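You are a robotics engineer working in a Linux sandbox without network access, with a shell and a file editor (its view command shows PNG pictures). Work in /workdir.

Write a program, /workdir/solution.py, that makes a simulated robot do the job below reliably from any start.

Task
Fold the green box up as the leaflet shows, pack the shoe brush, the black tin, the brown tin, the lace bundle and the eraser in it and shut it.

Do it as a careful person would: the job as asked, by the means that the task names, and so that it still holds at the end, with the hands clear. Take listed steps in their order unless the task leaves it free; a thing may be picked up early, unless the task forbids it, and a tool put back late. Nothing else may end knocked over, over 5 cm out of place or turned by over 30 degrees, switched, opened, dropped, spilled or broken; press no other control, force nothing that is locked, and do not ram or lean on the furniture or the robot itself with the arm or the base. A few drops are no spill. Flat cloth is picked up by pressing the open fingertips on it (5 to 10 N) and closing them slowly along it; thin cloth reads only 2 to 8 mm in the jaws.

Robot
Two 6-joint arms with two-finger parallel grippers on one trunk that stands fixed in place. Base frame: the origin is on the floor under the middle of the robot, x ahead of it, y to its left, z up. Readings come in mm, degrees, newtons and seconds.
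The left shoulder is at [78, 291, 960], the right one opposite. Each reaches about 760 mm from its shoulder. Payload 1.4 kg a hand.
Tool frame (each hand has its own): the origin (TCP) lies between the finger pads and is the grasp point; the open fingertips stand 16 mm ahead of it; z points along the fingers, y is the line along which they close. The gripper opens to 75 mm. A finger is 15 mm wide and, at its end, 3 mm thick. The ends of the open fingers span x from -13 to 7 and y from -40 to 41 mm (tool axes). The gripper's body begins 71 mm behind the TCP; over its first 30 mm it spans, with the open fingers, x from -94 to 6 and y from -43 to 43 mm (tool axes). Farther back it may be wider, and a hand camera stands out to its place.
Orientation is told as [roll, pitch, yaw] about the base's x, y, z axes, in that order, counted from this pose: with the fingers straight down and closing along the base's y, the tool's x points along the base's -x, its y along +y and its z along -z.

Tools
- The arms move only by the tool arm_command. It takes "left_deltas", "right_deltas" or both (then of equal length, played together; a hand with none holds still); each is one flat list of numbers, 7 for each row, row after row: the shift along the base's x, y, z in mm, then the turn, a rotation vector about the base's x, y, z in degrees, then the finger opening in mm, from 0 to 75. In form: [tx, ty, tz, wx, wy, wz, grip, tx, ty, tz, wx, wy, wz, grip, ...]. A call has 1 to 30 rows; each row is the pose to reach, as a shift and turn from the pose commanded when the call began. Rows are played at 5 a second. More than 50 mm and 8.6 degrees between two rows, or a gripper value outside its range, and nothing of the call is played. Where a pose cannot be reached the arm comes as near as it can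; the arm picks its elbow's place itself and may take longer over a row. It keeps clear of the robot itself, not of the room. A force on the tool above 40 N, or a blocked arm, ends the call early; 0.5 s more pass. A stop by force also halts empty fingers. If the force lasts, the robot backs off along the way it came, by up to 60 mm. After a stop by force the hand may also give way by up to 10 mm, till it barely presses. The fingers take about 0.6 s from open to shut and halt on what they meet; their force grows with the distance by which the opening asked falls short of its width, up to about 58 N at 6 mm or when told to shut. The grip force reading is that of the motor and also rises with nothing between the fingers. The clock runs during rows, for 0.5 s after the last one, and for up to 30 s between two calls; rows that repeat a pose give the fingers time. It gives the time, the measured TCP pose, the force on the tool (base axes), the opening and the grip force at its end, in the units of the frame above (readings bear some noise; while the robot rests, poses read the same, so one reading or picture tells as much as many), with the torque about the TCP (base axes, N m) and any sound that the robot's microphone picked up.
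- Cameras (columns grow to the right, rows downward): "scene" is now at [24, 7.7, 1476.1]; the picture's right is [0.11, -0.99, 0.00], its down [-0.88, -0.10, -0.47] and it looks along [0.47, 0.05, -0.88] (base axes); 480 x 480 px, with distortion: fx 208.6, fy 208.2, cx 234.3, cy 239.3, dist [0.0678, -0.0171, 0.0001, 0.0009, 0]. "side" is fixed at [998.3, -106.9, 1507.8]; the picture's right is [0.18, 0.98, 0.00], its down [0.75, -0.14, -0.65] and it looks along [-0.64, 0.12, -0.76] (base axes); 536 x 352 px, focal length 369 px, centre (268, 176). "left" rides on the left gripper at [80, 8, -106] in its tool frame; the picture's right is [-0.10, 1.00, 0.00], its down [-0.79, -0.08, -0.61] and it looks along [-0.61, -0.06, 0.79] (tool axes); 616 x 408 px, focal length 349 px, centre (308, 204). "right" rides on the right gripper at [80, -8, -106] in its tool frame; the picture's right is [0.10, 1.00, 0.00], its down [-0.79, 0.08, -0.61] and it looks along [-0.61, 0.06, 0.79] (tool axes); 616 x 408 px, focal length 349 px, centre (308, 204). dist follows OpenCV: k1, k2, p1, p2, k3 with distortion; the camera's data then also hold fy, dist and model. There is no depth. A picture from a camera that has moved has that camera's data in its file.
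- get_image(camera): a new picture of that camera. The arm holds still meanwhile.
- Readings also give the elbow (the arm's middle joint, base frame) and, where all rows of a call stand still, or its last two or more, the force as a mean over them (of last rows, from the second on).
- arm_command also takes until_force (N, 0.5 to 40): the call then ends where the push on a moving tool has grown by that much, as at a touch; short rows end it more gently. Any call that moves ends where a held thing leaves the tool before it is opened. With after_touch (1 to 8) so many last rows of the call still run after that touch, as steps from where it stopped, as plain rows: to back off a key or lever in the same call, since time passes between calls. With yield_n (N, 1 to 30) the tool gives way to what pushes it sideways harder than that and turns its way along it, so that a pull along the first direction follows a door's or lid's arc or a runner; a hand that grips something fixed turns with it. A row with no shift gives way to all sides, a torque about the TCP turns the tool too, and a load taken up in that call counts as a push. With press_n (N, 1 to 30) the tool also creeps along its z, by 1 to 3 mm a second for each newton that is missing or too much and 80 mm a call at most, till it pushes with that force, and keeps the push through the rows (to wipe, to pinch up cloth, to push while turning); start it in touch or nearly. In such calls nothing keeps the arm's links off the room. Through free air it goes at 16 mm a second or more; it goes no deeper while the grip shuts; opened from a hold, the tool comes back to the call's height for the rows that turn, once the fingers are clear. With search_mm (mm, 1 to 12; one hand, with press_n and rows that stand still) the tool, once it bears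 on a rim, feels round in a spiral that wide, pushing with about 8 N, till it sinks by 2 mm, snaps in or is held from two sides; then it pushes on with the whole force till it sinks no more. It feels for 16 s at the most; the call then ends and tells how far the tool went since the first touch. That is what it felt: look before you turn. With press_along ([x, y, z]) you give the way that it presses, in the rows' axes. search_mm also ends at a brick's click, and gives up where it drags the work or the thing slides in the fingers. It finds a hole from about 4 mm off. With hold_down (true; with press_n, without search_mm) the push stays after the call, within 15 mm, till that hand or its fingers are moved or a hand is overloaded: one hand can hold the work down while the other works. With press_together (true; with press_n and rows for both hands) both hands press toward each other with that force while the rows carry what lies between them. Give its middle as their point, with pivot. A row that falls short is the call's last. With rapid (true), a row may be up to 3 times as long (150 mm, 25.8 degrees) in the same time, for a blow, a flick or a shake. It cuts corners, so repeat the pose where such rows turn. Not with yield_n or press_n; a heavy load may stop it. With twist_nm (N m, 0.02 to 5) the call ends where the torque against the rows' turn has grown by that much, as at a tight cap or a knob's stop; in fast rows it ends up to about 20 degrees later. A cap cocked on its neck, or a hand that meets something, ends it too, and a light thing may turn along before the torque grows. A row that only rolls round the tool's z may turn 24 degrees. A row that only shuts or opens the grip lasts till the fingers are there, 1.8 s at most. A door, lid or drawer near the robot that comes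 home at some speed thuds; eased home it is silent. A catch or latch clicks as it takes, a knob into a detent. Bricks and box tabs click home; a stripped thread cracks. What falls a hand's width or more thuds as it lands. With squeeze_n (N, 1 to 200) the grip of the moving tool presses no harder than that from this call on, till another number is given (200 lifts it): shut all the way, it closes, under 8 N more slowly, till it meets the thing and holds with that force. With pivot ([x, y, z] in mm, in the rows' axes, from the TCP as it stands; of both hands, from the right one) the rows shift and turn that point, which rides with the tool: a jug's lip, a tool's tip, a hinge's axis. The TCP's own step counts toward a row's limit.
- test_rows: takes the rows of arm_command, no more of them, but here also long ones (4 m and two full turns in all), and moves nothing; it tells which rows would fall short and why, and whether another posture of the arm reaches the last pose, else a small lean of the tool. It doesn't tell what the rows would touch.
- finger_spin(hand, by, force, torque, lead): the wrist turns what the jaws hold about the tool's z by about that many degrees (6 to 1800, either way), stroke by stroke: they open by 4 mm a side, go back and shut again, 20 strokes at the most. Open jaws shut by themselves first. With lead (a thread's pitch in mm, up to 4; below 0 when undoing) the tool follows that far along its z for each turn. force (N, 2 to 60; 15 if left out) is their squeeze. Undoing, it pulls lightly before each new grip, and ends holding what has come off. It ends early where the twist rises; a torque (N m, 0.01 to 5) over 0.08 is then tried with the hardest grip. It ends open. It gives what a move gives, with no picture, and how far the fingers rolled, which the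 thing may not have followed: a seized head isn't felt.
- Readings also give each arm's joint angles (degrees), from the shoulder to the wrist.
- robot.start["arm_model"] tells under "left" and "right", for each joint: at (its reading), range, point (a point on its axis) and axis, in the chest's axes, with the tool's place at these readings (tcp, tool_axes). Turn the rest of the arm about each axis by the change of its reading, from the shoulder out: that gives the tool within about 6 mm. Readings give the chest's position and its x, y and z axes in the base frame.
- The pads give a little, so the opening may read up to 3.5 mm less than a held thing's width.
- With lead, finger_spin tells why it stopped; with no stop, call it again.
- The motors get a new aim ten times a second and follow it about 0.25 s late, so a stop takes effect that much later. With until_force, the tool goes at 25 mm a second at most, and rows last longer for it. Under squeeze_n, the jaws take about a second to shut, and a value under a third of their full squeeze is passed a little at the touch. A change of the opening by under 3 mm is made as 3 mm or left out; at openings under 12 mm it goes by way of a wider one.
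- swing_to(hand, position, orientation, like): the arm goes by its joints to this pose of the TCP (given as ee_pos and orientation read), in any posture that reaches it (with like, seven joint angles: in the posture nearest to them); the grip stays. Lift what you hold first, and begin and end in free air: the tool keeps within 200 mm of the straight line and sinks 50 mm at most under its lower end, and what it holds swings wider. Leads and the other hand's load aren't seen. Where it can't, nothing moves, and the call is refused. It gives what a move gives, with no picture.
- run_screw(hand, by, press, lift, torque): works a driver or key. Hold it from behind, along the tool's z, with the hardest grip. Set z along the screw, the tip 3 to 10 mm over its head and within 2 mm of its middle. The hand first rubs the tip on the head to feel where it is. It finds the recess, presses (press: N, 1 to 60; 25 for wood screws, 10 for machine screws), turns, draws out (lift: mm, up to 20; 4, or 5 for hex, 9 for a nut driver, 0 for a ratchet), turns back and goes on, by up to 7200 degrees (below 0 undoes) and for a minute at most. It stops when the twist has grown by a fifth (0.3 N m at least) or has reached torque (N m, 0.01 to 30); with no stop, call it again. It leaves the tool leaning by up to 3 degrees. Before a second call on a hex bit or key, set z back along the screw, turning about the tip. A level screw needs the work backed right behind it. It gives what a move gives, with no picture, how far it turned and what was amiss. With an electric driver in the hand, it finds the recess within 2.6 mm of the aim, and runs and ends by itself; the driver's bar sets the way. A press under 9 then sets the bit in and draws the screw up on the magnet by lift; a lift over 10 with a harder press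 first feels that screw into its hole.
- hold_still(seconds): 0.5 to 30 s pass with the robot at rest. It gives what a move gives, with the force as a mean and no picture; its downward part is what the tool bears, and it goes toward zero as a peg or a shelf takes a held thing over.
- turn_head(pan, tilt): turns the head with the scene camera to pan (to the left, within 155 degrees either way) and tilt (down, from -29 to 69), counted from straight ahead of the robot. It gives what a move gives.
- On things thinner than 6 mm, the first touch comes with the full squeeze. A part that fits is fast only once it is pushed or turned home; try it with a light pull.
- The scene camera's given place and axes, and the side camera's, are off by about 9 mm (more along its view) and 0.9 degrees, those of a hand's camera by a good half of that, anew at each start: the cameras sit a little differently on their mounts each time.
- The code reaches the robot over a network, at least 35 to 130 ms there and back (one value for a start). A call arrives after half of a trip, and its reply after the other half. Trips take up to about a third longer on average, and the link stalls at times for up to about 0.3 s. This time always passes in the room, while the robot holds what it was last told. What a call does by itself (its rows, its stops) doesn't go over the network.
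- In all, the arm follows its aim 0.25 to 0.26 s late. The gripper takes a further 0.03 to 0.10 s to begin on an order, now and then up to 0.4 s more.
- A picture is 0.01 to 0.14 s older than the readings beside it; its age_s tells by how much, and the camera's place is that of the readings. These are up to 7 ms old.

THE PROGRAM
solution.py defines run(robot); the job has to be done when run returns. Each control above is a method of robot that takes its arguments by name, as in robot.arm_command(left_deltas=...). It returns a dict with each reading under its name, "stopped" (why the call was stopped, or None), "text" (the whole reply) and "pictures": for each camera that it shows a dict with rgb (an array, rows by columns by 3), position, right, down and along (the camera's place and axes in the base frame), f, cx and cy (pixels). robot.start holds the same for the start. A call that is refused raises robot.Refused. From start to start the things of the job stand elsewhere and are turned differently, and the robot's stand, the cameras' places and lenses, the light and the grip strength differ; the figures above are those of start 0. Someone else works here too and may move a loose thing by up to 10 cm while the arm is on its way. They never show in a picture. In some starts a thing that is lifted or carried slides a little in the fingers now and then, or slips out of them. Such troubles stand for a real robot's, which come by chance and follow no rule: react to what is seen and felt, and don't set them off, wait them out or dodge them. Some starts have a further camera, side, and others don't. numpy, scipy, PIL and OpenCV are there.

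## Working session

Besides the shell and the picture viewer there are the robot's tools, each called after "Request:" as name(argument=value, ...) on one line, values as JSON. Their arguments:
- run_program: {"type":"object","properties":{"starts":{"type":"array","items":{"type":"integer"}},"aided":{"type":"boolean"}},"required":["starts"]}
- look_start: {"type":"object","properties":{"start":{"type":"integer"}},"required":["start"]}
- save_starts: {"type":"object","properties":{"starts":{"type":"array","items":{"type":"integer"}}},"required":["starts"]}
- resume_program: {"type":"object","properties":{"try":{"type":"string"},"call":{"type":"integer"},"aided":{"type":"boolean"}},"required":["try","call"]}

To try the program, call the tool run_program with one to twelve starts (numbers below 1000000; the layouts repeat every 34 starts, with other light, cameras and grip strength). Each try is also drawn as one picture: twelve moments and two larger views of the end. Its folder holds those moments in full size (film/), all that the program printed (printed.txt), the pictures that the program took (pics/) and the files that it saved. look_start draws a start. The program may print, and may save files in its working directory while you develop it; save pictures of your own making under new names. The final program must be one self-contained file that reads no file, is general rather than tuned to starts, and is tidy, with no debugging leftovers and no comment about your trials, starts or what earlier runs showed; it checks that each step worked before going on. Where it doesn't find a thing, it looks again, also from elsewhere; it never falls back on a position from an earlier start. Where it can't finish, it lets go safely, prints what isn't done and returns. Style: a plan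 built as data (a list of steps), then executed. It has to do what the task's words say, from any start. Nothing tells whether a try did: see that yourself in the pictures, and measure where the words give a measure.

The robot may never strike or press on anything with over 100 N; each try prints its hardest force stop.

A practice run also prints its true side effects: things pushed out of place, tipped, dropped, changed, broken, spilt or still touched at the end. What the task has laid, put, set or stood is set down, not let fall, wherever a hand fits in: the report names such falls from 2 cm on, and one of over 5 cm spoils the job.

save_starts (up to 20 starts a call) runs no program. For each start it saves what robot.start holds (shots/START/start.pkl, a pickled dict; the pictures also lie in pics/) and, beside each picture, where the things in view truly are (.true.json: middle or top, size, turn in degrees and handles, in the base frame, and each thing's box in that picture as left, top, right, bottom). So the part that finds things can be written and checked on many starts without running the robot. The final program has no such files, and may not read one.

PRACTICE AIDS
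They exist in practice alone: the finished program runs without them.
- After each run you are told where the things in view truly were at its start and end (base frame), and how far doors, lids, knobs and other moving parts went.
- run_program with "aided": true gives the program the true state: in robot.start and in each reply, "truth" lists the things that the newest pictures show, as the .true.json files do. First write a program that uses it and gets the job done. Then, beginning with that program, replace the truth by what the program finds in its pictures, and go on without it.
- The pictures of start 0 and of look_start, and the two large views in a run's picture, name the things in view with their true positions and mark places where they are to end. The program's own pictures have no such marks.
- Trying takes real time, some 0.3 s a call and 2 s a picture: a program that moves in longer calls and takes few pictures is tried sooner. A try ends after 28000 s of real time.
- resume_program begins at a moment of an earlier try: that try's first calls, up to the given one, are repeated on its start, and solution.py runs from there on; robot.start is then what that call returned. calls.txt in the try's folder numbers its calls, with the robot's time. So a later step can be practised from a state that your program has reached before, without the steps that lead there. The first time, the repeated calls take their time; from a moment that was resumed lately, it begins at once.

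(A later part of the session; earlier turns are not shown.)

```bash
cd /workdir; cat src/a_geometry.py src/b_arm.py src/c_box.py
```

```text
import collections
import contextlib
import copy
import functools
import itertools
import re

import cv2
import numpy as np
from scipy.interpolate import interp1d
from scipy.ndimage import map_coordinates
from scipy.optimize import least_squares
from scipy.spatial import ConvexHull
from scipy.spatial.distance import cdist
from scipy.spatial.transform import Rotation

# Lengths are in mm, angles in degrees, forces in N and moments in N m.
X, Y, Z = np.eye(3)
TABLE = 740.0


class Trouble(Exception):
    """A step cannot be done as things stand."""


def sin(a):
    return np.sin(np.radians(a))


def cos(a):
    return np.cos(np.radians(a))


def atan2(y, x):
    return np.degrees(np.arctan2(y, x))


def wrap(a):
    return (a + 180) % 360 - 180


def norm(v):
    return np.sqrt(np.square(v).sum(-1))


def unit(v):
    v = np.asarray(v, float)
    return v / np.maximum(norm(v), 1e-9)[..., None]


def dot(a, b):
    return (a * b).sum(-1)


def cross(a, b):
    return a[..., [1, 2, 0]] * b[..., [2, 0, 1]] - a[..., [2, 0, 1]] * b[..., [1, 2, 0]]


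def rot(w):
    """Rotation matrices of rotation vectors."""
    w = np.radians(w)
    return cv2.Rodrigues(w)[0] if w.ndim == 1 else Rotation.from_rotvec(w).as_matrix()


def yawed(a):
    """Rotation matrices about the vertical."""
    c, s, o = cos(a), sin(a), np.zeros_like(a)
    return np.stack([c, -s, o, s, c, o, o, o, o + 1], -1).reshape(*np.shape(a), 3, 3)


def rotvec(R):
    return Rotation.from_matrix(R).as_rotvec(degrees=True)


def apply(R, v):
    return (R @ np.asarray(v, float)[..., None])[..., 0]


def spread(a, b, step):
    """From a to b, both included, in steps of at most this size."""
    return np.linspace(a, b, int(np.ceil(abs(b - a) / step)) + 1)


def attitude(fingers, camera):
    """The tool's axes with the fingers pointing one way and the camera's side turned toward another."""
    z = unit(fingers)
    x = unit(camera - z * dot(z, np.asarray(camera, float))[..., None])
    return np.stack([x, cross(z, x), z], -1)


def leaning(lean, toward, roll):
    """Fingers down with the camera's side at azimuth roll, then tipped to point toward an azimuth."""
    return rot(lean * np.array([sin(toward), -cos(toward), 0])) @ attitude(-Z, np.array([cos(roll), sin(roll), 0]))
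# ---------------------------------------------------------------- the arms

SOFTNESS = np.array([.716, .716, .716, 5.2, 5.2, 5.2])   # a joint's give, degrees per N m
FLEX = np.array([.05, .05, .03, .3, .3, .1])             # give that the motors do not read
PLAY = np.array([0, 0, 0, .15, .15, .3])
TIP = np.array([0, 0, 16.])
# Balls that cover the hand (x, y, z, radius); a finger's y counts from its pad.
FINGER_BALLS = np.array([[0, 1, 11, 6], [-3, 2, 0, 9], [-4, 4, -15, 11], [-23, 3, -15, 10], [-3, 10, -35, 12],
                         [-48, 5, -35, 12], [-3, 17, -57, 12], [-45, 16, -57, 15], [-85, 17, -57, 13]], float)
BODY_BALLS = np.array([[-12, 24, -86, 16], [-12, -24, -86, 16], [-78, 20, -86, 18], [-78, -20, -86, 18],
                       [-44, 0, -120, 29], [-44, 0, -155, 31], [83, 0, -121, 16], [55, 0, -118, 9], [22, 0, -118, 9]], float)
RADII = np.r_[np.repeat(FINGER_BALLS[:, 3], 2), BODY_BALLS[:, 3], 29, 31, 31, 48, 41, 36, 36, 40, 55, 40, 40, 40]


def hand_balls(p, R, grip):
    grip = np.broadcast_to(grip, p.shape[:-1])[..., None, None]
    sides = np.tile([[1, 1, 1], [1, -1, 1]], (len(FINGER_BALLS), 1))
    fingers = (np.repeat(FINGER_BALLS[:, :3], 2, 0) + grip / 2 * Y) * sides
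    return p[..., None, :] + np.concatenate([fingers, BODY_BALLS[:, :3] + 0 * grip], -2) @ np.swapaxes(R, -1, -2)


def finger_rim():
    """Points along the edges of one finger whose pad lies at y = 0."""
    edges = [[(6.5, 2.3, 16), (6.5, 6, -2), (6.5, 13, -25), (6.5, 25, -52)], [(6.5, 0, 16), (6.5, 0, -52)],
             [(-6, 2.3, 16), (-64, 6, -42), (-94, 25, -52)], [(-6, 0, 16), (-64, 0, -42), (-94, 0, -52)]]
    return np.concatenate([np.linspace(a, b, int(norm(np.subtract(b, a)) / 1.5)) for e in edges for a, b in zip(e, e[1:])])


RIM = finger_rim()


def fingers(grip):
    return np.r_[RIM + grip / 2 * Y, (RIM + grip / 2 * Y) * [1, -1, 1]]


def lowest(R, points):
    """The middle of those points of the tool that would touch a table first."""
    height = points @ R[2]
    return points[height < height.min() + .3].mean(0)


PRESSES = np.array([leaning(lean, toward, roll) for lean in (0, 15, 28, 40, 52)
                    for toward in range(0, 360, 30 if lean else 360) for roll in range(0, 360, 30)])
PRESS_TIPS = np.array([lowest(R, fingers(0)) for R in PRESSES])


def tool_pose(reply, name):
    turn = Rotation.from_euler("xyz", reply[name + "_orientation"], degrees=True)
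    return np.array(reply[name + "_ee_pos"]), turn.as_matrix() * [-1, 1, -1]


def camera_pose(data):
    return np.array(data["position"], float), rot(rotvec(np.array([data["right"], data["down"], data["along"]]).T))


class Arm:
    """Kinematics of one arm in the angles azimuth, shoulder, elbow, wrist pitch, wrist swing and roll.

    The motors' readings differ from the true angles; `errors` holds the joints' offsets (0:6), the shift of
    the arm's foot (6:9), of its camera (9:12), the camera's turn (12:15), and extra flex and play (15:27).
    """

    def __init__(self, name, start):
        model, used = start["arm_model"][name], [0, 1, 3, 4, 5, 6]
        origin, axes = np.array(start["chest position"]), np.array(start["chest axes"])
        point, axis = np.array(model["point"])[used] @ axes + origin, np.array(model["axis"])[used] @ axes
        tcp, R = model["tcp"] @ axes + origin, rot(rotvec((model["tool_axes"] @ axes).T))
        wrist = point[5] + R[:, 2] * dot(point[4] - point[5], R[:, 2])
        self.name = name
        self.foot = np.r_[point[0, :2], point[1, 2]]
        self.lengths = norm(np.diff([self.foot, *point[1:4], wrist], axis=0))
        self.wrist = (wrist - tcp) @ R
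        now = self.angles(tcp, R)
        sign = np.sign(dot(self.chain(now)[3], axis))[:, None]
        spans = np.array(model["range"])[used] - np.array(model["at"])[used, None]
        self.low, self.high = np.sort(now[:, None] + sign * spans).T
        self.errors = np.zeros(27)
        (p, R), (eye, view) = tool_pose(start, name), camera_pose(start["pictures"][name])
        self.mount = (eye - p) @ R, R.T @ view

    def chain(self, a):
        """The tool's place and axes, and a point and the axis of each joint."""
        o = np.zeros_like(a[..., 0])
        out, across = np.stack([cos(a[..., 0]), sin(a[..., 0]), o], -1), np.stack([-sin(a[..., 0]), cos(a[..., 0]), o], -1)
        points, pitch = [self.foot + 0 * out, self.foot + self.lengths[0] * out], o
        for i in (1, 2, 3):
            pitch = pitch + a[..., i]
            link = cos(pitch)[..., None] * out - sin(pitch)[..., None] * Z
            points.append(points[-1] + self.lengths[i] * link)
        swing = sin(pitch)[..., None] * out + cos(pitch)[..., None] * Z
        z = cos(a[..., 4:5]) * link + sin(a[..., 4:5]) * across
        side = cos(a[..., 4:5]) * across - sin(a[..., 4:5]) * link
        c, s = cos(a[..., 5:]), sin(a[..., 5:])
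        R = np.stack([s * side - c * swing, c * side + s * swing, z], -1)
        return (points[4] - R @ self.wrist, R, np.stack(points + points[-1:], -2),
                np.stack([Z + 0 * out, across, across, across, swing, z], -2))

    def angles(self, p, R):
        """The angles for a pose of the tool, NaN where it is too far."""
        w, z = p + R @ self.wrist - self.foot, R[..., 2]
        azimuth = atan2(w[..., 1], w[..., 0])
        o = np.zeros_like(azimuth)
        out, across = np.stack([cos(azimuth), sin(azimuth), o], -1), np.stack([-sin(azimuth), cos(azimuth), o], -1)
        swing, pitch = np.degrees(np.arcsin(np.clip(dot(z, across), -1, 1))), atan2(-z[..., 2], dot(z, out))
        offset, upper, fore, link = self.lengths
        r, down = dot(w, out) - offset - link * cos(pitch), -w[..., 2] - link * sin(pitch)
        bend = (r * r + down * down - upper ** 2 - fore ** 2) / (2 * upper * fore)
        elbow = np.degrees(np.arccos(np.where(abs(bend) < 1, bend, np.nan)))
        shoulder = atan2(down, r) - atan2(fore * sin(elbow), upper + fore * cos(elbow))
        along = cos(pitch)[..., None] * out - sin(pitch)[..., None] * Z
        side = cos(swing)[..., None] * across - sin(swing)[..., None] * along
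        roll = atan2(dot(R[..., 1], cross(along, across)), dot(R[..., 1], side))
        return np.stack([azimuth, shoulder, elbow, wrap(pitch - shoulder - elbow), swing, roll], -1)

    def torques(self, a, wrench):
        """The joint torques with which the tool exerts a force and a moment about the TCP."""
        p, _, points, axes = self.chain(a)
        return dot(axes, cross((p[..., None, :] - points) / 1000, wrench[..., None, :3]) + wrench[..., None, 3:])

    def weight(self, a):
        """The torques of the arm's own weight."""
        p, R, points, axes = self.chain(a)
        masses = [(1.5, 1, points[..., 1:3, :].mean(-2)), (1., 2, points[..., 2:4, :].mean(-2)),
                  (.9, 3, points[..., 4, :]), (.7, 5, p + R @ np.array([-40, 0, -100.]))]
        return sum(dot(axes, cross(c[..., None, :] - points, -.0098 * m * Z)) * (np.arange(6) <= last)
                   for m, last, c in masses)

    def misreading(self, a, errors=None, weight=None):
        """The true angles less those that are read."""
        e, t = self.errors if errors is None else errors, self.weight(a) if weight is None else weight
        return e[:6] + (FLEX + e[15:21]) * t + (PLAY + e[21:]) * np.tanh(10 * t)

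    def solve(self, p, R):
        """The true angles that truly put the tool there."""
        return self.angles(p - self.errors[6:9], R)

    def pose(self, a):
        p, R = self.chain(a)[:2]
        return p + self.errors[6:9], R

    def camera(self, read, errors, weight=None):
        """The true place and axes of the hand's camera at these readings."""
        p, R = self.chain(read + self.misreading(read, errors, weight))[:2]
        return p + errors[6:9] + R @ (self.mount[0] + errors[9:12]), R @ rot(errors[12:15]) @ self.mount[1]

    def aim(self, a, torques=0):
        """The angles to command for true angles while the joints push with these torques."""
        return a - self.misreading(a) + (SOFTNESS + FLEX) * torques

    def room(self, a):
        """Degrees left to the nearest end of a joint, or to the stretched elbow."""
        left = np.minimum(np.minimum(a - self.low, self.high - a).min(-1), a[..., 2] - 15)
        return np.nan_to_num(left, nan=-99)

    def slack(self, a, aim):
        """How many mm farther the command could lie off the arm before the arm counts as blocked."""
        return np.minimum(140 - norm(self.chain(aim)[0] - self.chain(a - self.misreading(a))[0]),
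                          6 * (14.4 - abs(aim - a + self.misreading(a)).max(-1)))

    def balls(self, a, grip):
        """The middles of the balls that cover the hand and the arm; RADII go with them."""
        p, R, points, axes = self.chain(a)
        shoulder, elbow, fore, wrist = (points[..., i, :] for i in (1, 2, 3, 4))
        link, swing = unit(wrist - fore), axes[..., 4, :]
        bow = cross(axes[..., 3, :], unit(elbow - fore))
        links = [wrist + 38 * swing, wrist + 73 * swing + 3 * link, wrist + 70 * swing - 22 * link, fore + 8 * link,
                 *(fore + (elbow - fore) * t + bow * b for t, b in ((.1, 15), (.3, 25), (.5, 30), (.7, 32), (.95, 25))),
                 *(elbow + (shoulder - elbow) * t for t in (.25, .5, .75))]
        return np.concatenate([hand_balls(p, R, grip), np.stack(links, -2)], -2) + self.errors[6:9]
# ---------------------------------------------------------------- the box

CARD = 3.0


def rectangle(u, v0, v1):
    return [(-u, v0), (u, v0), (u, v1), (-u, v1)]


def blank():
    """Each panel of the flat blank: its parent, the way out from its crease, the crease's distance, its outline.

    u runs from the base's middle to the right side, v to the lid. Folding the base tips the box onto its back.
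    """
    tabs = [(-95.5, -203.3), (-73, -203.3), (-72, -206.3), (-41, -206.3), (-40, -203.3)]
    panels = {
        "base": (None, -Y, -91.5, rectangle(101.5, -91.5, 91.5)),
        "front": ("base", -Y, 91.5, rectangle(101.5, -144.5, -91.5)),
        "top": ("front", -Y, 144.5, [(-98.3, -151.5), (98.3, -151.5), (101.5, -144.5), (-101.5, -144.5)]),
        "inner": ("top", -Y, 151.5, tabs + [(-u, v) for u, v in tabs[::-1]] + [(98.3, -151.5), (-98.3, -151.5)]),
        "back": ("base", Y, 91.5, rectangle(101.5, 91.5, 144.5)),
        "lid": ("back", Y, 144.5, rectangle(97, 144.5, 317.5)),
        "tuck": ("lid", Y, 317.5, [(-92, 317.5), (92, 317.5), (80, 362), (-80, 362)]),
    }
    ear = np.array([(104.5, 88), (152.3, 88), (152.3, 129), (143, 148), (104.5, 148)])
    wing = np.array([(97, 150), (106, 152.5), (113, 157), (124, 169), (132, 181.5), (141.7, 200), (141.7, 293.5),
                     (97, 310.5)])
    for side, s in (("left", -1), ("right", 1)):
        panels[side] = ("base", s * X, 101.5, np.array([(101.5, -88), (154.4, -88), (154.4, 88), (101.5, 88)]) * [s, 1])
        panels[side + " front ear"] = (side, -Y, 88, ear * [s, -1])
        panels[side + " back ear"] = (side, Y, 88, ear * [s, 1])
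        panels[side + " wing"] = ("lid", s * X, 97, wing * [s, 1])
    return {name: (*p[:3], np.c_[p[3], np.zeros(len(p[3]))]) for name, p in panels.items()}


PANELS = blank()
AXES = {name: cross(panel[1], Z) for name, panel in PANELS.items()}
EDGES = {name: np.concatenate([np.linspace(a, b, int(norm(b - a) / 40) + 1, endpoint=False)
                               for a, b in zip(p[3], np.roll(p[3], -1, 0))]) for name, p in PANELS.items()}


def family(name):
    """A panel and all that hangs on it."""
    names = [name]
    for other, panel in PANELS.items():
        if panel[0] in names:
            names.append(other)
    return names


class Box:
    """Where the box stands and how far each crease is folded."""

    def __init__(self, x, y, yaw, folds=()):
        self.x, self.y, self.yaw = self.where = np.array([x, y, yaw], float)
        self.folds = {**dict.fromkeys(PANELS, 0.), **dict(folds)}
        self.R, self.origin = rot(yaw * Z), np.array([x, y, TABLE])
        self.frames = {None: (self.R, self.origin + CARD / 2 * Z)}
        for name, (parent, out, distance, _) in PANELS.items():
            R, t = self.frames[parent]
            turned = R @ rot(AXES[name] * self.folds[name])
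            self.frames[name] = turned, t + (R - turned) @ out * distance

    def folded(self, folds):
        return Box(self.x, self.y, self.yaw, {**self.folds, **folds})

    def place(self, point):
        """A point given in u, v and the height over the table."""
        return self.origin + apply(self.R, point)

    def on(self, name, point):
        """Where a point of the flat blank is now; its third value counts inward from the card's middle."""
        R, t = self.frames[name]
        return t + apply(R, point)

    def crease(self, name):
        """A point on a panel's crease and the axis about which it folds."""
        return self.on(name, PANELS[name][1] * PANELS[name][2]), self.frames[name][0] @ AXES[name]

    def changed(self, change):
        """The box with its x, y, yaw and then each of its folds changed by so much."""
        return Box(*(self.where + change[:3]), {name: self.folds[name] + c for name, c in zip(PANELS, change[3:])})

    def rim(self):
        """Points along the edges of all panels."""
        return np.concatenate([self.on(name, points) for name, points in EDGES.items()])

    def carried(self, points, places):
        """Where these points would be if the box stood at each of the places (x, y, yaw)."""
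        turn = yawed(places[:, 2] - self.yaw)
        return (points - self.origin) @ turn.swapaxes(1, 2) + (places * [1, 1, 0] + TABLE * Z)[:, None]

    def blocks(self, without=()):
        """The panels as obstacles."""
        spans = {name: (p[3].min(0), p[3].max(0)) for name, p in PANELS.items() if name not in without}
        return [(self.on(name, (a + b) / 2), self.frames[name][0], (b - a + CARD * Z) / 2) for name, (a, b) in spans.items()]
```

```bash
cd /workdir; cat src/d_motion.py src/f_watching.py
```

```text
# ---------------------------------------------------------------- moving

BEAM = (np.array([42, 0, 847.]), np.eye(3), np.array([122, 440, 48.]))   # the robot's own cross beam
COLUMN = (np.array([0, 0, 700.]), np.eye(3), np.array([85, 85, 100.]))
TABLETOP = (np.array([400, 0, TABLE - 500]), np.eye(3), np.array([900, 900, 500.]))
FINGERS = 2 * len(FINGER_BALLS)
HAND = FINGERS + len(BODY_BALLS)


def distances(points, blocks):
    """The distance from each point to the nearest block."""
    middles, axes, halves = (np.array(part) for part in zip(*blocks))
    local = (points @ np.concatenate(axes, 1)).reshape(*points.shape[:-1], len(blocks), 3) - np.einsum("bi,bij->bj", middles, axes)
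    return norm(np.maximum(abs(local) - halves, 0)).min(-1)


def pierces(a, b, blocks):
    """Whether the lines from a to b pass through any of the blocks."""
    met = False
    for middle, axes, half in blocks:
        shares = (half * [[-1], [1]] - ((a - middle) @ axes)[..., None, :]) / (((b - a) @ axes)[..., None, :] + 1e-9)
        met |= np.maximum(shares.min(-2).max(-1), 0) < np.minimum(shares.max(-2).min(-1), 1)
    return met


def gaps(balls, blocks):
    return distances(balls, blocks) - RADII[:balls.shape[-2]]


def tucked(balls):
    """How far the hand stays from its own upper arm."""
    apart = norm(balls[..., FINGERS:HAND, None, :] - balls[..., None, -3:, :]).min(-1)
    return (apart - RADII[FINGERS:HAND]).min(-1) - RADII[-1]


def between(balls, others):
    """The distance from each pose of one arm to the nearest of the other arm's poses."""
    b = others.reshape(-1, 3)
    nearest = [(cdist(part.reshape(-1, 3), b) - np.resize(RADII, len(b))).min(-1).reshape(len(part), len(RADII))
               for part in np.array_split(balls, len(balls) // 100 + 1)]
    return (np.concatenate(nearest) - RADII).min(-1)


def way(p, R, grip, force=(0, 0, 0), tip=TIP, moment=(0, 0, 0)):
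    """A waypoint: the tool's point tip is at p and exerts a force and a moment there."""
    lever = R @ tip
    return p - lever, R, grip, np.r_[force, moment + cross(lever / 1000, np.asarray(force))]


class Hand(Arm):
    """An arm with what it was last told and what it last read."""

    def __init__(self, name, start):
        super().__init__(name, start)
        self.friction = np.array([.2, .5, .5, .45, .35, .3])   # how far a joint stays behind its command
        self.grip, self.wrench, self.heading = start[name + "_grip_width"], np.zeros(6), np.zeros(6)
        self.parked = np.array([15 if name == "left" else -15, -100, 95, 85, 0, 0.])
        self.note(start)
        self.let_be()

    def note(self, reply):
        self.read = self.angles(*tool_pose(reply, self.name))
        self.opening = reply[self.name + "_grip_width"]

    def let_be(self):
        """Take the pose that is read as the one commanded."""
        self.command, self.wrench, self.heading = self.read, np.zeros(6), np.zeros(6)
        self.target = self.actual()

    def actual(self):
        """The true angles now."""
        load = self.command - self.read
        load = (load - np.clip(load, -self.friction, self.friction)) / SOFTNESS
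        return self.read + self.misreading(self.read) - FLEX * load

    def at(self, tip=TIP):
        p, R = self.pose(self.actual())
        return p + R @ tip

    def posture(self, waypoint):
        """The angles and the opening at a waypoint."""
        return self.solve(*waypoint[:2]), waypoint[2]

    def lag(self):
        """How far the TCP stays behind where it is meant to be."""
        return self.pose(self.target)[0] - self.pose(self.actual())[0]

    def line(self, waypoints, step=30, turn=6.):
        """The rows (angles, opening, wrench) that lead straight through the waypoints."""
        rows, (p0, R0), grip0, wrench0 = [], self.pose(self.target), self.grip, self.wrench
        for p, R, grip, wrench in waypoints:
            w = rotvec(R @ R0.T)
            n = int(max(norm(p - p0) / step, norm(w) / turn, norm((wrench - wrench0)[:3]) / 3.1) + 1)
            t = np.arange(1, n + 1)[:, None] / n
            rows += zip(self.solve(p0 + (p - p0) * t, rot(w * t) @ R0), grip0 + (grip - grip0) * t[:, 0],
                        wrench0 + (wrench - wrench0) * t)
            p0, R0, grip0, wrench0 = p, R, grip, wrench
        if min(self.room(row[0]) for row in rows) < -1:
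            raise Trouble(f"the {self.name} hand cannot reach that")
        return rows

    def commands(self, rows):
        """The angles to command for these rows, with the joints' give and friction allowed for."""
        out = []
        for a, self.grip, self.wrench in rows:
            self.heading = np.clip(self.heading + (a - self.target) / .15, -1, 1)
            self.target = a
            aim = self.aim(a, self.torques(a, self.wrench)) + self.friction * self.heading
            out.append(np.r_[np.clip(aim, self.low + .3, self.high - .3), self.grip])
        return out


class Body:
    """Both arms, and the way to the robot."""

    def __init__(self, robot):
        self.robot, self.reply = robot, robot.start
        self.hands = self.left, self.right = Hand("left", robot.start), Hand("right", robot.start)
        self.furniture, self.box = [BEAM], None
        self.carrying, self.clicks = False, 0

    def other(self, hand):
        return self.right if hand is self.left else self.left

    def take_in(self, reply):
        self.reply = reply
        self.clicks += sum(line.count("click") for line in reply["text"].split("\n") if line.startswith("heard"))
        for hand in self.hands:
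            hand.note(reply)

    def wait(self, seconds):
        self.take_in(self.robot.hold_still(seconds=seconds))

    def play(self, tracks, **options):
        """Play rows for one hand or both. Card that comes and goes between open fingers is no reason to stop."""
        count = max(map(len, tracks.values()))
        commands = np.array([h.commands(tracks[h] + tracks[h][-1:] * (count - len(tracks[h]))) if h in tracks
                             else [np.r_[h.command, h.grip]] * count for h in self.hands])
        while commands.size:
            commands = np.concatenate([[[np.r_[h.command, c[0, 6]]] for h, c in zip(self.hands, commands)], commands], 1)
            poses = [h.chain(c[:, :6])[:2] for h, c in zip(self.hands, commands)]
            sizes = np.max([np.maximum(norm(np.diff(p, axis=0)) / 46, norm(rotvec(R[1:] @ R[:-1].swapaxes(1, 2))) / 8)
                            for p, R in poses], 0)
            times = np.concatenate([[0]] + [i + np.linspace(0, 1, int(size) + 2)[1:] for i, size in enumerate(sizes)])
            commands = interp1d(range(commands.shape[1]), commands, axis=1)(times)
            deltas = {}
            for hand, c in zip(self.hands, commands[:, :31]):
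                p, R = hand.chain(c[:, :6])[:2]
                deltas[hand.name + "_deltas"] = np.c_[p - p[0], rotvec(R @ R[0].T), np.clip(c[:, 6], 0, 75)][1:].ravel().tolist()
                hand.command = c[-1, :6]
            self.take_in(self.robot.arm_command(**deltas, **options))
            stopped = self.reply["stopped"] or ""
            short = [line for line in self.reply["text"].split("\n") if "out of reach" in line]
            if "left the tool" in stopped and not self.carrying and not short:
                for hand in self.hands:
                    hand.command = hand.read
                row = re.search(r"row (\d+)", stopped)
                commands = commands[:, min(int(row[1]) if row else 30, 30, len(times) - 1):]
            elif stopped or short:
                for hand in self.hands:
                    hand.let_be()
                raise Trouble(f"a move was cut short: {stopped or short[0]}")
            else:
                commands = commands[:, 31:]

    def move(self, ways, step=30, turn=6., rest=1, **options):
        """Move one hand or both straight through their waypoints."""
        tracks = {hand: hand.line(waypoints, step, turn) for hand, waypoints in ways.items()}
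        self.play({hand: rows + rows[-1:] * rest for hand, rows in tracks.items()}, **options)

    def grasp(self, hand, grip, **options):
        self.play({hand: [(hand.target, grip, hand.wrench)] * 5}, **options)

    def clearance(self, hand, a, grip, blocks, others=None):
        """How far an arm in these postures stays from the furniture, the table, the blocks and the other arm."""
        balls = hand.balls(a, grip)
        free = np.minimum(gaps(balls, self.furniture + [TABLETOP] + blocks).min(-1), tucked(balls) - 10)
        return free if others is None else np.minimum(free, between(balls, others) - 10)

    def route(self, hand, start, goal, width, blocks, others):
        """The postures on the shortest of many detours that keeps clear of everything, if there is one."""
        weights = np.array([1, 1, 1, .8, .7, .6])

        def raised(a, height):
            p, R = hand.pose(a)
            return hand.solve(p + height * Z, R)

        def through(stops):
            legs = [np.linspace(a, b, int(abs((b - a) * weights).max() / 3) + 2)[1:] for a, b in zip(stops, stops[1:])]
            return np.concatenate(legs)

        def routes():
            yield [start, goal]
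            random = np.random.default_rng(0)
            ups, downs = ([raised(a, height) for height in (0, 40, 90, 160, 240)] for a in (start, goal))
            ups, downs = ([a for a in these if hand.room(a) > 0] or these[:1] for these in (ups, downs))
            detours = (start + goal) / 2 + random.normal(size=(160, 6)) * [35, 25, 25, 20, 20, 20] - [0, 15, 0, 0, 0, 0]
            found = [[start, a, b, goal] for a, b in itertools.product(ups, downs)]
            found += [[start, random.choice(ups[:3]), a, random.choice(downs[:3]), goal] for a in detours if hand.room(a) > 0]
            yield from sorted(found, key=lambda stops: abs(np.diff(stops, axis=0) * weights).max(1).sum())

        ends = self.clearance(hand, np.array([start, goal]), width, blocks, others)
        best, best_margin = None, -99
        for stops in routes() if between(hand.balls(goal, width)[None], others)[0] > 0 else ():
            path = through(stops)
            gone = np.arange(1, len(path) + 1)
            wanted = np.minimum(np.minimum(ends[0] + 3 * gone - 4, ends[1] + 3 * gone[::-1] - 4), 30)
            free = self.clearance(hand, path, width, blocks, others)
            margin = (free - wanted).min()
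            if margin > best_margin and (free > np.minimum(wanted, 8) - 4).all():
                best, best_margin = list(path[:-1][1::2]) + [goal, goal], margin
            if margin >= 0:
                break
        return best

    def follow(self, hand, path, grip):
        if abs(path[-1] - hand.target).max() > .1 or grip != hand.grip:
            self.play({hand: [(a, grip, np.zeros(6)) for a in path]})
            if (abs(hand.command - hand.read) > hand.friction + .4).any():
                hand.command = hand.read + .6 * hand.friction * hand.heading
                self.play({hand: [(path[-1], grip, np.zeros(6))] * 2})

    def travel(self, goals, blocks=None, parking=True):
        """Bring one hand or both through free air, each to its posture and opening; if need be, hands are parked first."""
        blocks = (self.box.blocks() if self.box else []) if blocks is None else blocks
        parks, known = {hand: (hand.parked, hand.grip) for hand in self.hands}, {}
        for parked, order in itertools.product([(), *zip(self.hands), self.hands, self.hands[::-1]] if parking else [()],
                                               itertools.permutations(goals)):
            now, legs = {hand: (hand.target, hand.opening) for hand in self.hands}, []
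            for hand, (goal, grip) in [(hand, parks[hand]) for hand in parked] + [(hand, goals[hand]) for hand in order]:
                other, (start, opening) = self.other(hand), now[hand]
                key = hand, *start, *goal, *now[other][0]
                if key not in known:
                    known[key] = self.route(hand, start, goal, max(grip, opening), blocks, other.balls(*now[other]))
                if known[key] is None:
                    break
                now[hand], legs = (goal, grip), legs + [(hand, known[key], grip)]
            else:
                for leg in legs:
                    self.follow(*leg)
                return
        raise Trouble("the hands find no clear way")
# ---------------------------------------------------------------- looking

BOARD = 9.0   # the thickness of the board on which the goods lie
PALM = np.array(list(itertools.product((-94, 6), (-45, 45), (-69, -100))), float)
# What stands around the work, from corner to corner in the table's axes: cloths, socks, shelf board, lasts and post.
SURROUNDINGS = np.array([[(-1200, 400, 0), (-745, 680, 52)], [(-240, 395, 0), (85, 660, 10)], [(25, -800, 220), (450, 200, 295)],
                         [(105, -800, 295), (450, 0, 380)], [(20, 160, -100), (65, 215, 900)]], float)


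def shown(hand, a, points, blocks=()):
    """The share of these points that a hand's camera would show in each posture, past its fingers, the beam and the blocks."""
    eyes, axes = hand.camera(a, hand.errors)
    local = (points - eyes[:, None]) @ axes
    right, down = np.moveaxis(local[..., :2] / np.maximum(local[..., 2:], 1), -1, 0)
    framed = (abs(right) < .82) & (down > -.55) & (down < np.where(abs(right) < .2, .25, -.08))
    return (framed & ~pierces(eyes[:, None], points, [BEAM, *blocks])).mean(1)


class Watcher(Body):
    """Finds out where things are, and how the arms and cameras are off."""

    def __init__(self, robot):
        super().__init__(robot)
        self.head = np.zeros(3), np.eye(3)   # how the scene camera truly sits on its mount
        self.random = np.random.default_rng(0)
        self.goods, self.board = {}, None    # for each of the goods: if it is in the tray, its place and its yaw
        self.woods = {name: [wood_samples(data["rgb"])] for name, data in robot.start["pictures"].items()}

    def picture(self, name):
        data = self.robot.get_image(camera=name)["pictures"][name]
        (eye, axes), balls = camera_pose(data), {hand.name: hand.balls(hand.actual(), hand.opening) for hand in self.hands}
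        self.woods[name] = (self.woods[name] + [wood_samples(data["rgb"])])[:8]
        white = np.median(np.concatenate(self.woods[name] + [np.full((1, 3), 4.9, np.float32)]), 0)
        if name == "scene":
            picture = Picture(data, eye + axes @ self.head[0], axes @ self.head[1], white, np.concatenate(list(balls.values())))
            picture.given, picture.doubt = (eye, axes), np.repeat([1.5, .1], 3)
            return picture
        hand = getattr(self, name)
        R = axes @ hand.mount[1].T
        hand.read = hand.angles(eye - R @ hand.mount[0], R)
        (eye, axes), (p, R) = hand.camera(hand.read, hand.errors), hand.pose(hand.read + hand.misreading(hand.read))
        balls[name][:HAND] = eye - 999 * axes[:, 2]
        parts = [p + points @ R.T for points in (*np.split(fingers(hand.opening), 2), PALM)]
        picture = Picture(data, eye, axes, white, np.concatenate(list(balls.values())), parts)
        picture.read = hand.read
        return picture

    def views(self, hand, targets, distances, margin):
        """The postures, clear of everything, in which a hand's camera looks at one of these points."""
        sight = PRESSES @ hand.mount[1] @ unit([0, -.25, 1])
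        offsets = -apply(PRESSES, hand.mount[0]) - np.array(distances)[:, None, None] * sight
        p = (np.array(targets)[:, None, None] + offsets).reshape(-1, 3)
        turn = np.arange(len(p)) % len(PRESSES)
        a, other = hand.solve(p, PRESSES[turn]), self.other(hand)
        a = a[(hand.room(a) > 10) & (sight[turn, 2] < -.55)]
        return a[self.clearance(hand, a, 75., self.box.blocks(), other.balls(other.actual(), other.opening)[None]) > margin]

    def stand_back(self):
        self.travel({hand: (np.r_[azimuth, hand.parked[1:]], 75) for hand, azimuth in zip(self.hands, (45, -25))})

    def find_box(self):
        """Find the flat blank and what stands around it, with the head turned if need be."""
        self.stand_back()
        pan, tilt = self.robot.start["head pan, tilt"]
        for turn in (0, 20, -20, 45):
            if turn:
                self.robot.turn_head(pan=pan + turn, tilt=tilt)
            picture = self.picture("scene")
            if box := find_blank(picture):
                self.box = fit(place_roughly(box, [picture], step=4), [picture], freedom(20, 5), (4, 4, 3, 3, 2, 2))[0]
                return picture
        raise Trouble("the blank is nowhere to be seen")

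    def note_furniture(self, picture):
        rating, corner, axes = find_table(picture, self.box.origin)
        foot, turn = find_leaflet(picture, corner, axes)
        leaning_back = turn @ rot(-27 * X)
        self.table, self.head_place = (corner, axes), picture.eye
        self.room = [BEAM, (foot + leaning_back @ [0, 58, 148], leaning_back, np.array([212, 60, 150.]))]
        self.room += [(corner + axes @ (low + high) / 2, axes, (high - low) / 2) for low, high in SURROUNDINGS]
        self.furniture = self.room

    def inland(self, points):
        """How far points lie within the table's near edge and its right end."""
        corner, axes = self.table
        along, back, _ = np.moveaxis((points - corner) @ axes, -1, 0)
        return np.minimum(np.minimum(back, -along), np.minimum(along + 1000, 715 - back))

    def study(self, hand, count=9):
        """Pictures of the blank from postures that differ as much as possible, each located on the blank."""
        box = self.box
        a = self.views(hand, box.place([(u, v, 0) for u in (-90, 0, 90) for v in (-130, 0, 130)]), (280, 340, 400), 55)
        share = shown(hand, a, box.place(MARKS[MARK_CUT][::8]))
        a = a[share >= np.median(share)]
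        chosen = [hand.target]
        while len(chosen) <= count:
            chosen.append(a[cdist(a * [1, 1, 1, .8, .8, .6], np.array(chosen) * [1, 1, 1, .8, .8, .6]).min(1).argmax()])
        pictures, chosen = [], chosen[1:]
        while chosen:
            goal = chosen.pop(cdist(chosen, [hand.target]).argmin())
            with contextlib.suppress(Trouble):
                self.travel({hand: (goal, 75)})
                picture = self.picture(hand.name)
                if locate(picture, box) > .6:
                    pictures.append(picture)
        return pictures

    def lookout(self, hand, points, variety=0., blocks=()):
        """Bring a hand to a near posture from which its camera shows most of these points past the blocks."""
        middle = points.mean(0)
        a = self.views(hand, [middle], (300, 370, 440), 45)
        aside = norm(cross(hand.chain(a)[0] - middle, unit(self.head_place - middle)))
        costs = abs((a - hand.target) * [1, 1, 1, .8, .7, .6]).max(1, initial=0) / 100 + .7 * ramp(aside, 200, 80)
        costs += variety * self.random.normal(size=len(a)) - (6 if blocks else 2.5) * shown(hand, a, points, blocks)
        for goal in a[costs.argsort()[:3]]:
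            with contextlib.suppress(Trouble):
                return self.travel({hand: (goal, 75)}, parking=False)

    def see(self, sought=(), loose=(), step=32):
        """Fit the box to a picture from each camera; gives the share of its edges that were found, and the folds' doubts.

        Panels that are sought may stand at any angle, loose ones only near the one expected.
        """
        pictures = [self.picture(name) for name in ("scene", "left", "right")]
        self.box, *outcome = fit(place_roughly(self.box, pictures, sought, step), pictures, freedom(6, 2, 1, [*sought, *loose]))
        return outcome

    def look(self, sought=(), loose=()):
        """Find out where the box is and how these panels stand; from elsewhere, if they are not seen well."""
        points = np.concatenate([self.box.rim()[::5]] + [self.box.on(name, PANELS[name][3]) for name in (*sought, *sought, *loose)])
        more = []
        for variety in (0, .3, .6):
            for hand in self.hands:
                self.lookout(hand, points, variety)
            share, doubts = self.see([*sought, *more], loose, 64 if variety else 32)
            if share > .4 and all(doubts[name] < 4 for name in sought):
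                return
            more = list(PANELS)[1:] if variety and share < .4 else []

    def glance(self):
        """With the hands at the box, make sure that it is still where it was."""
        before = self.box
        self.see()
        if norm((self.box.where - before.where) * [1, 1, 3]) > 14:
            raise Trouble("the box has been moved")

    def in_tray(self, points):
        return (abs((points - self.box.origin) @ self.box.R)[..., :2] < PANELS["base"][3][2, :2]).all(-1)

    def lying(self, box=None):
        """The place and the yaw of each of the known goods; those in the tray go along with the box."""
        box = box or self.box
        return {name: (box.place(place), box.yaw + yaw) if inside else (place, yaw) for name, (inside, place, yaw) in self.goods.items()}

    def note_good(self, name, place, yaw):
        box = self.box
        self.goods[name] = (True, (place - box.origin) @ box.R, yaw - box.yaw) if self.in_tray(place) else (False, place, yaw)

    def support(self, point):
        """The height of what lies under a point: the tray's base, the board or the table."""
        if self.in_tray(point):
            return TABLE + CARD
        return TABLE + BOARD * (not self.board or distances(point * [1, 1, 0] + TABLE * Z, [self.board]) < 1)

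    def bare(self, points):
        """Whether a thing could lie at these points: in the tray, or on the table and clear of what stands around."""
        return self.in_tray(points) | (self.inland(points) > 25) & (distances(points, self.room[1:]) > 25)

    def spot(self, picture, name, near, size, least=.4, share=.9):
        """Note where one of the goods lies, if a picture shows it around a point, and that share of it at least."""
        rating, place, yaw = find_good(picture, name, near, size, self.bare)
        ray = place + np.mean(GOODS[name][2:]) * Z - picture.eye
        place = place + ray * (self.support(place) - place[2]) / ray[2]
        found = rating > least and picture.shows(outline(name, place, yaw) + GOODS[name][2] * Z, self.box.blocks()) > share
        if found and unit(ray)[2] > -.45 and name in self.goods:   # so flat a view tells only the bearing
            (before, yaw), ahead = self.lying()[name], unit(ray * [1, 1, 0])
            place = place - ahead * dot(place - before, ahead)
        if found:
            self.note_good(name, place, yaw)
        return found

    def review(self, hand, names, variety=0.):
        """Look with a hand's camera at the places of these goods; gives those that are not seen near them."""
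        points = np.concatenate([outline(name, *self.lying()[name])[::2] + 10 * Z for name in names])
        self.lookout(hand, points, variety, self.box.blocks())
        picture = self.picture(hand.name)
        return [name for name in names if not self.spot(picture, name, self.lying()[name][0], 40, .35)]

    def find_goods(self, names):
        """Look for goods where they were, then all over the table, with a hand's camera at one likely place after another."""
        unseen = [name for name in names if name in self.goods]
        for variety, hand in itertools.product((0, .5), sorted(self.hands, key=lambda hand: norm(hand.at() - self.box.origin))):
            unseen = unseen and self.review(hand, unseen, variety)
        names = unseen + [name for name in names if name not in self.goods]
        if not names:
            return
        self.goods = {name: where for name, where in self.goods.items() if name not in names}
        (corner, axes), scene = self.table, self.picture("scene")
        hints = [find_good(scene, name, corner + axes @ [-400, 250, 5], 520, self.bare)[1] for name in names]
        places = [self.board[0]] if self.board else []
        places += [np.median(hints, 0), self.box.origin] + [corner + axes @ [along, 200, 5] for along in (-170, -400, -700)]
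        for variety, middle, hand in itertools.product((0, .5), places, (self.right, self.left)):
            self.lookout(hand, grid(middle + 15 * Z, 110, 55).reshape(-1, 3), variety, self.box.blocks())
            picture = self.picture(hand.name)
            names = [name for name in names if not self.spot(picture, name, middle, 190)]
            if not names:
                return
        raise Trouble(f"the {names[0]} is nowhere to be seen")

    def furnish(self, but=None):
        """Count the board and the goods outside the tray as furniture."""
        self.furniture = self.room + [self.board] + [as_block(name, place, yaw, 5) for name, (inside, place, yaw) in self.goods.items()
                                                     if not inside and name != but]

    def find_board(self):
        """The board lies under the goods, and the brush lies across it."""
        self.find_goods(list(GOODS))
        middle, axes = np.mean([place for place, _ in self.lying().values()], 0), yawed(self.lying()["shoe brush"][1])
        self.board = np.r_[middle[:2], TABLE + BOARD / 2], axes, np.array([96, 151, BOARD / 2])
        self.furnish()
```

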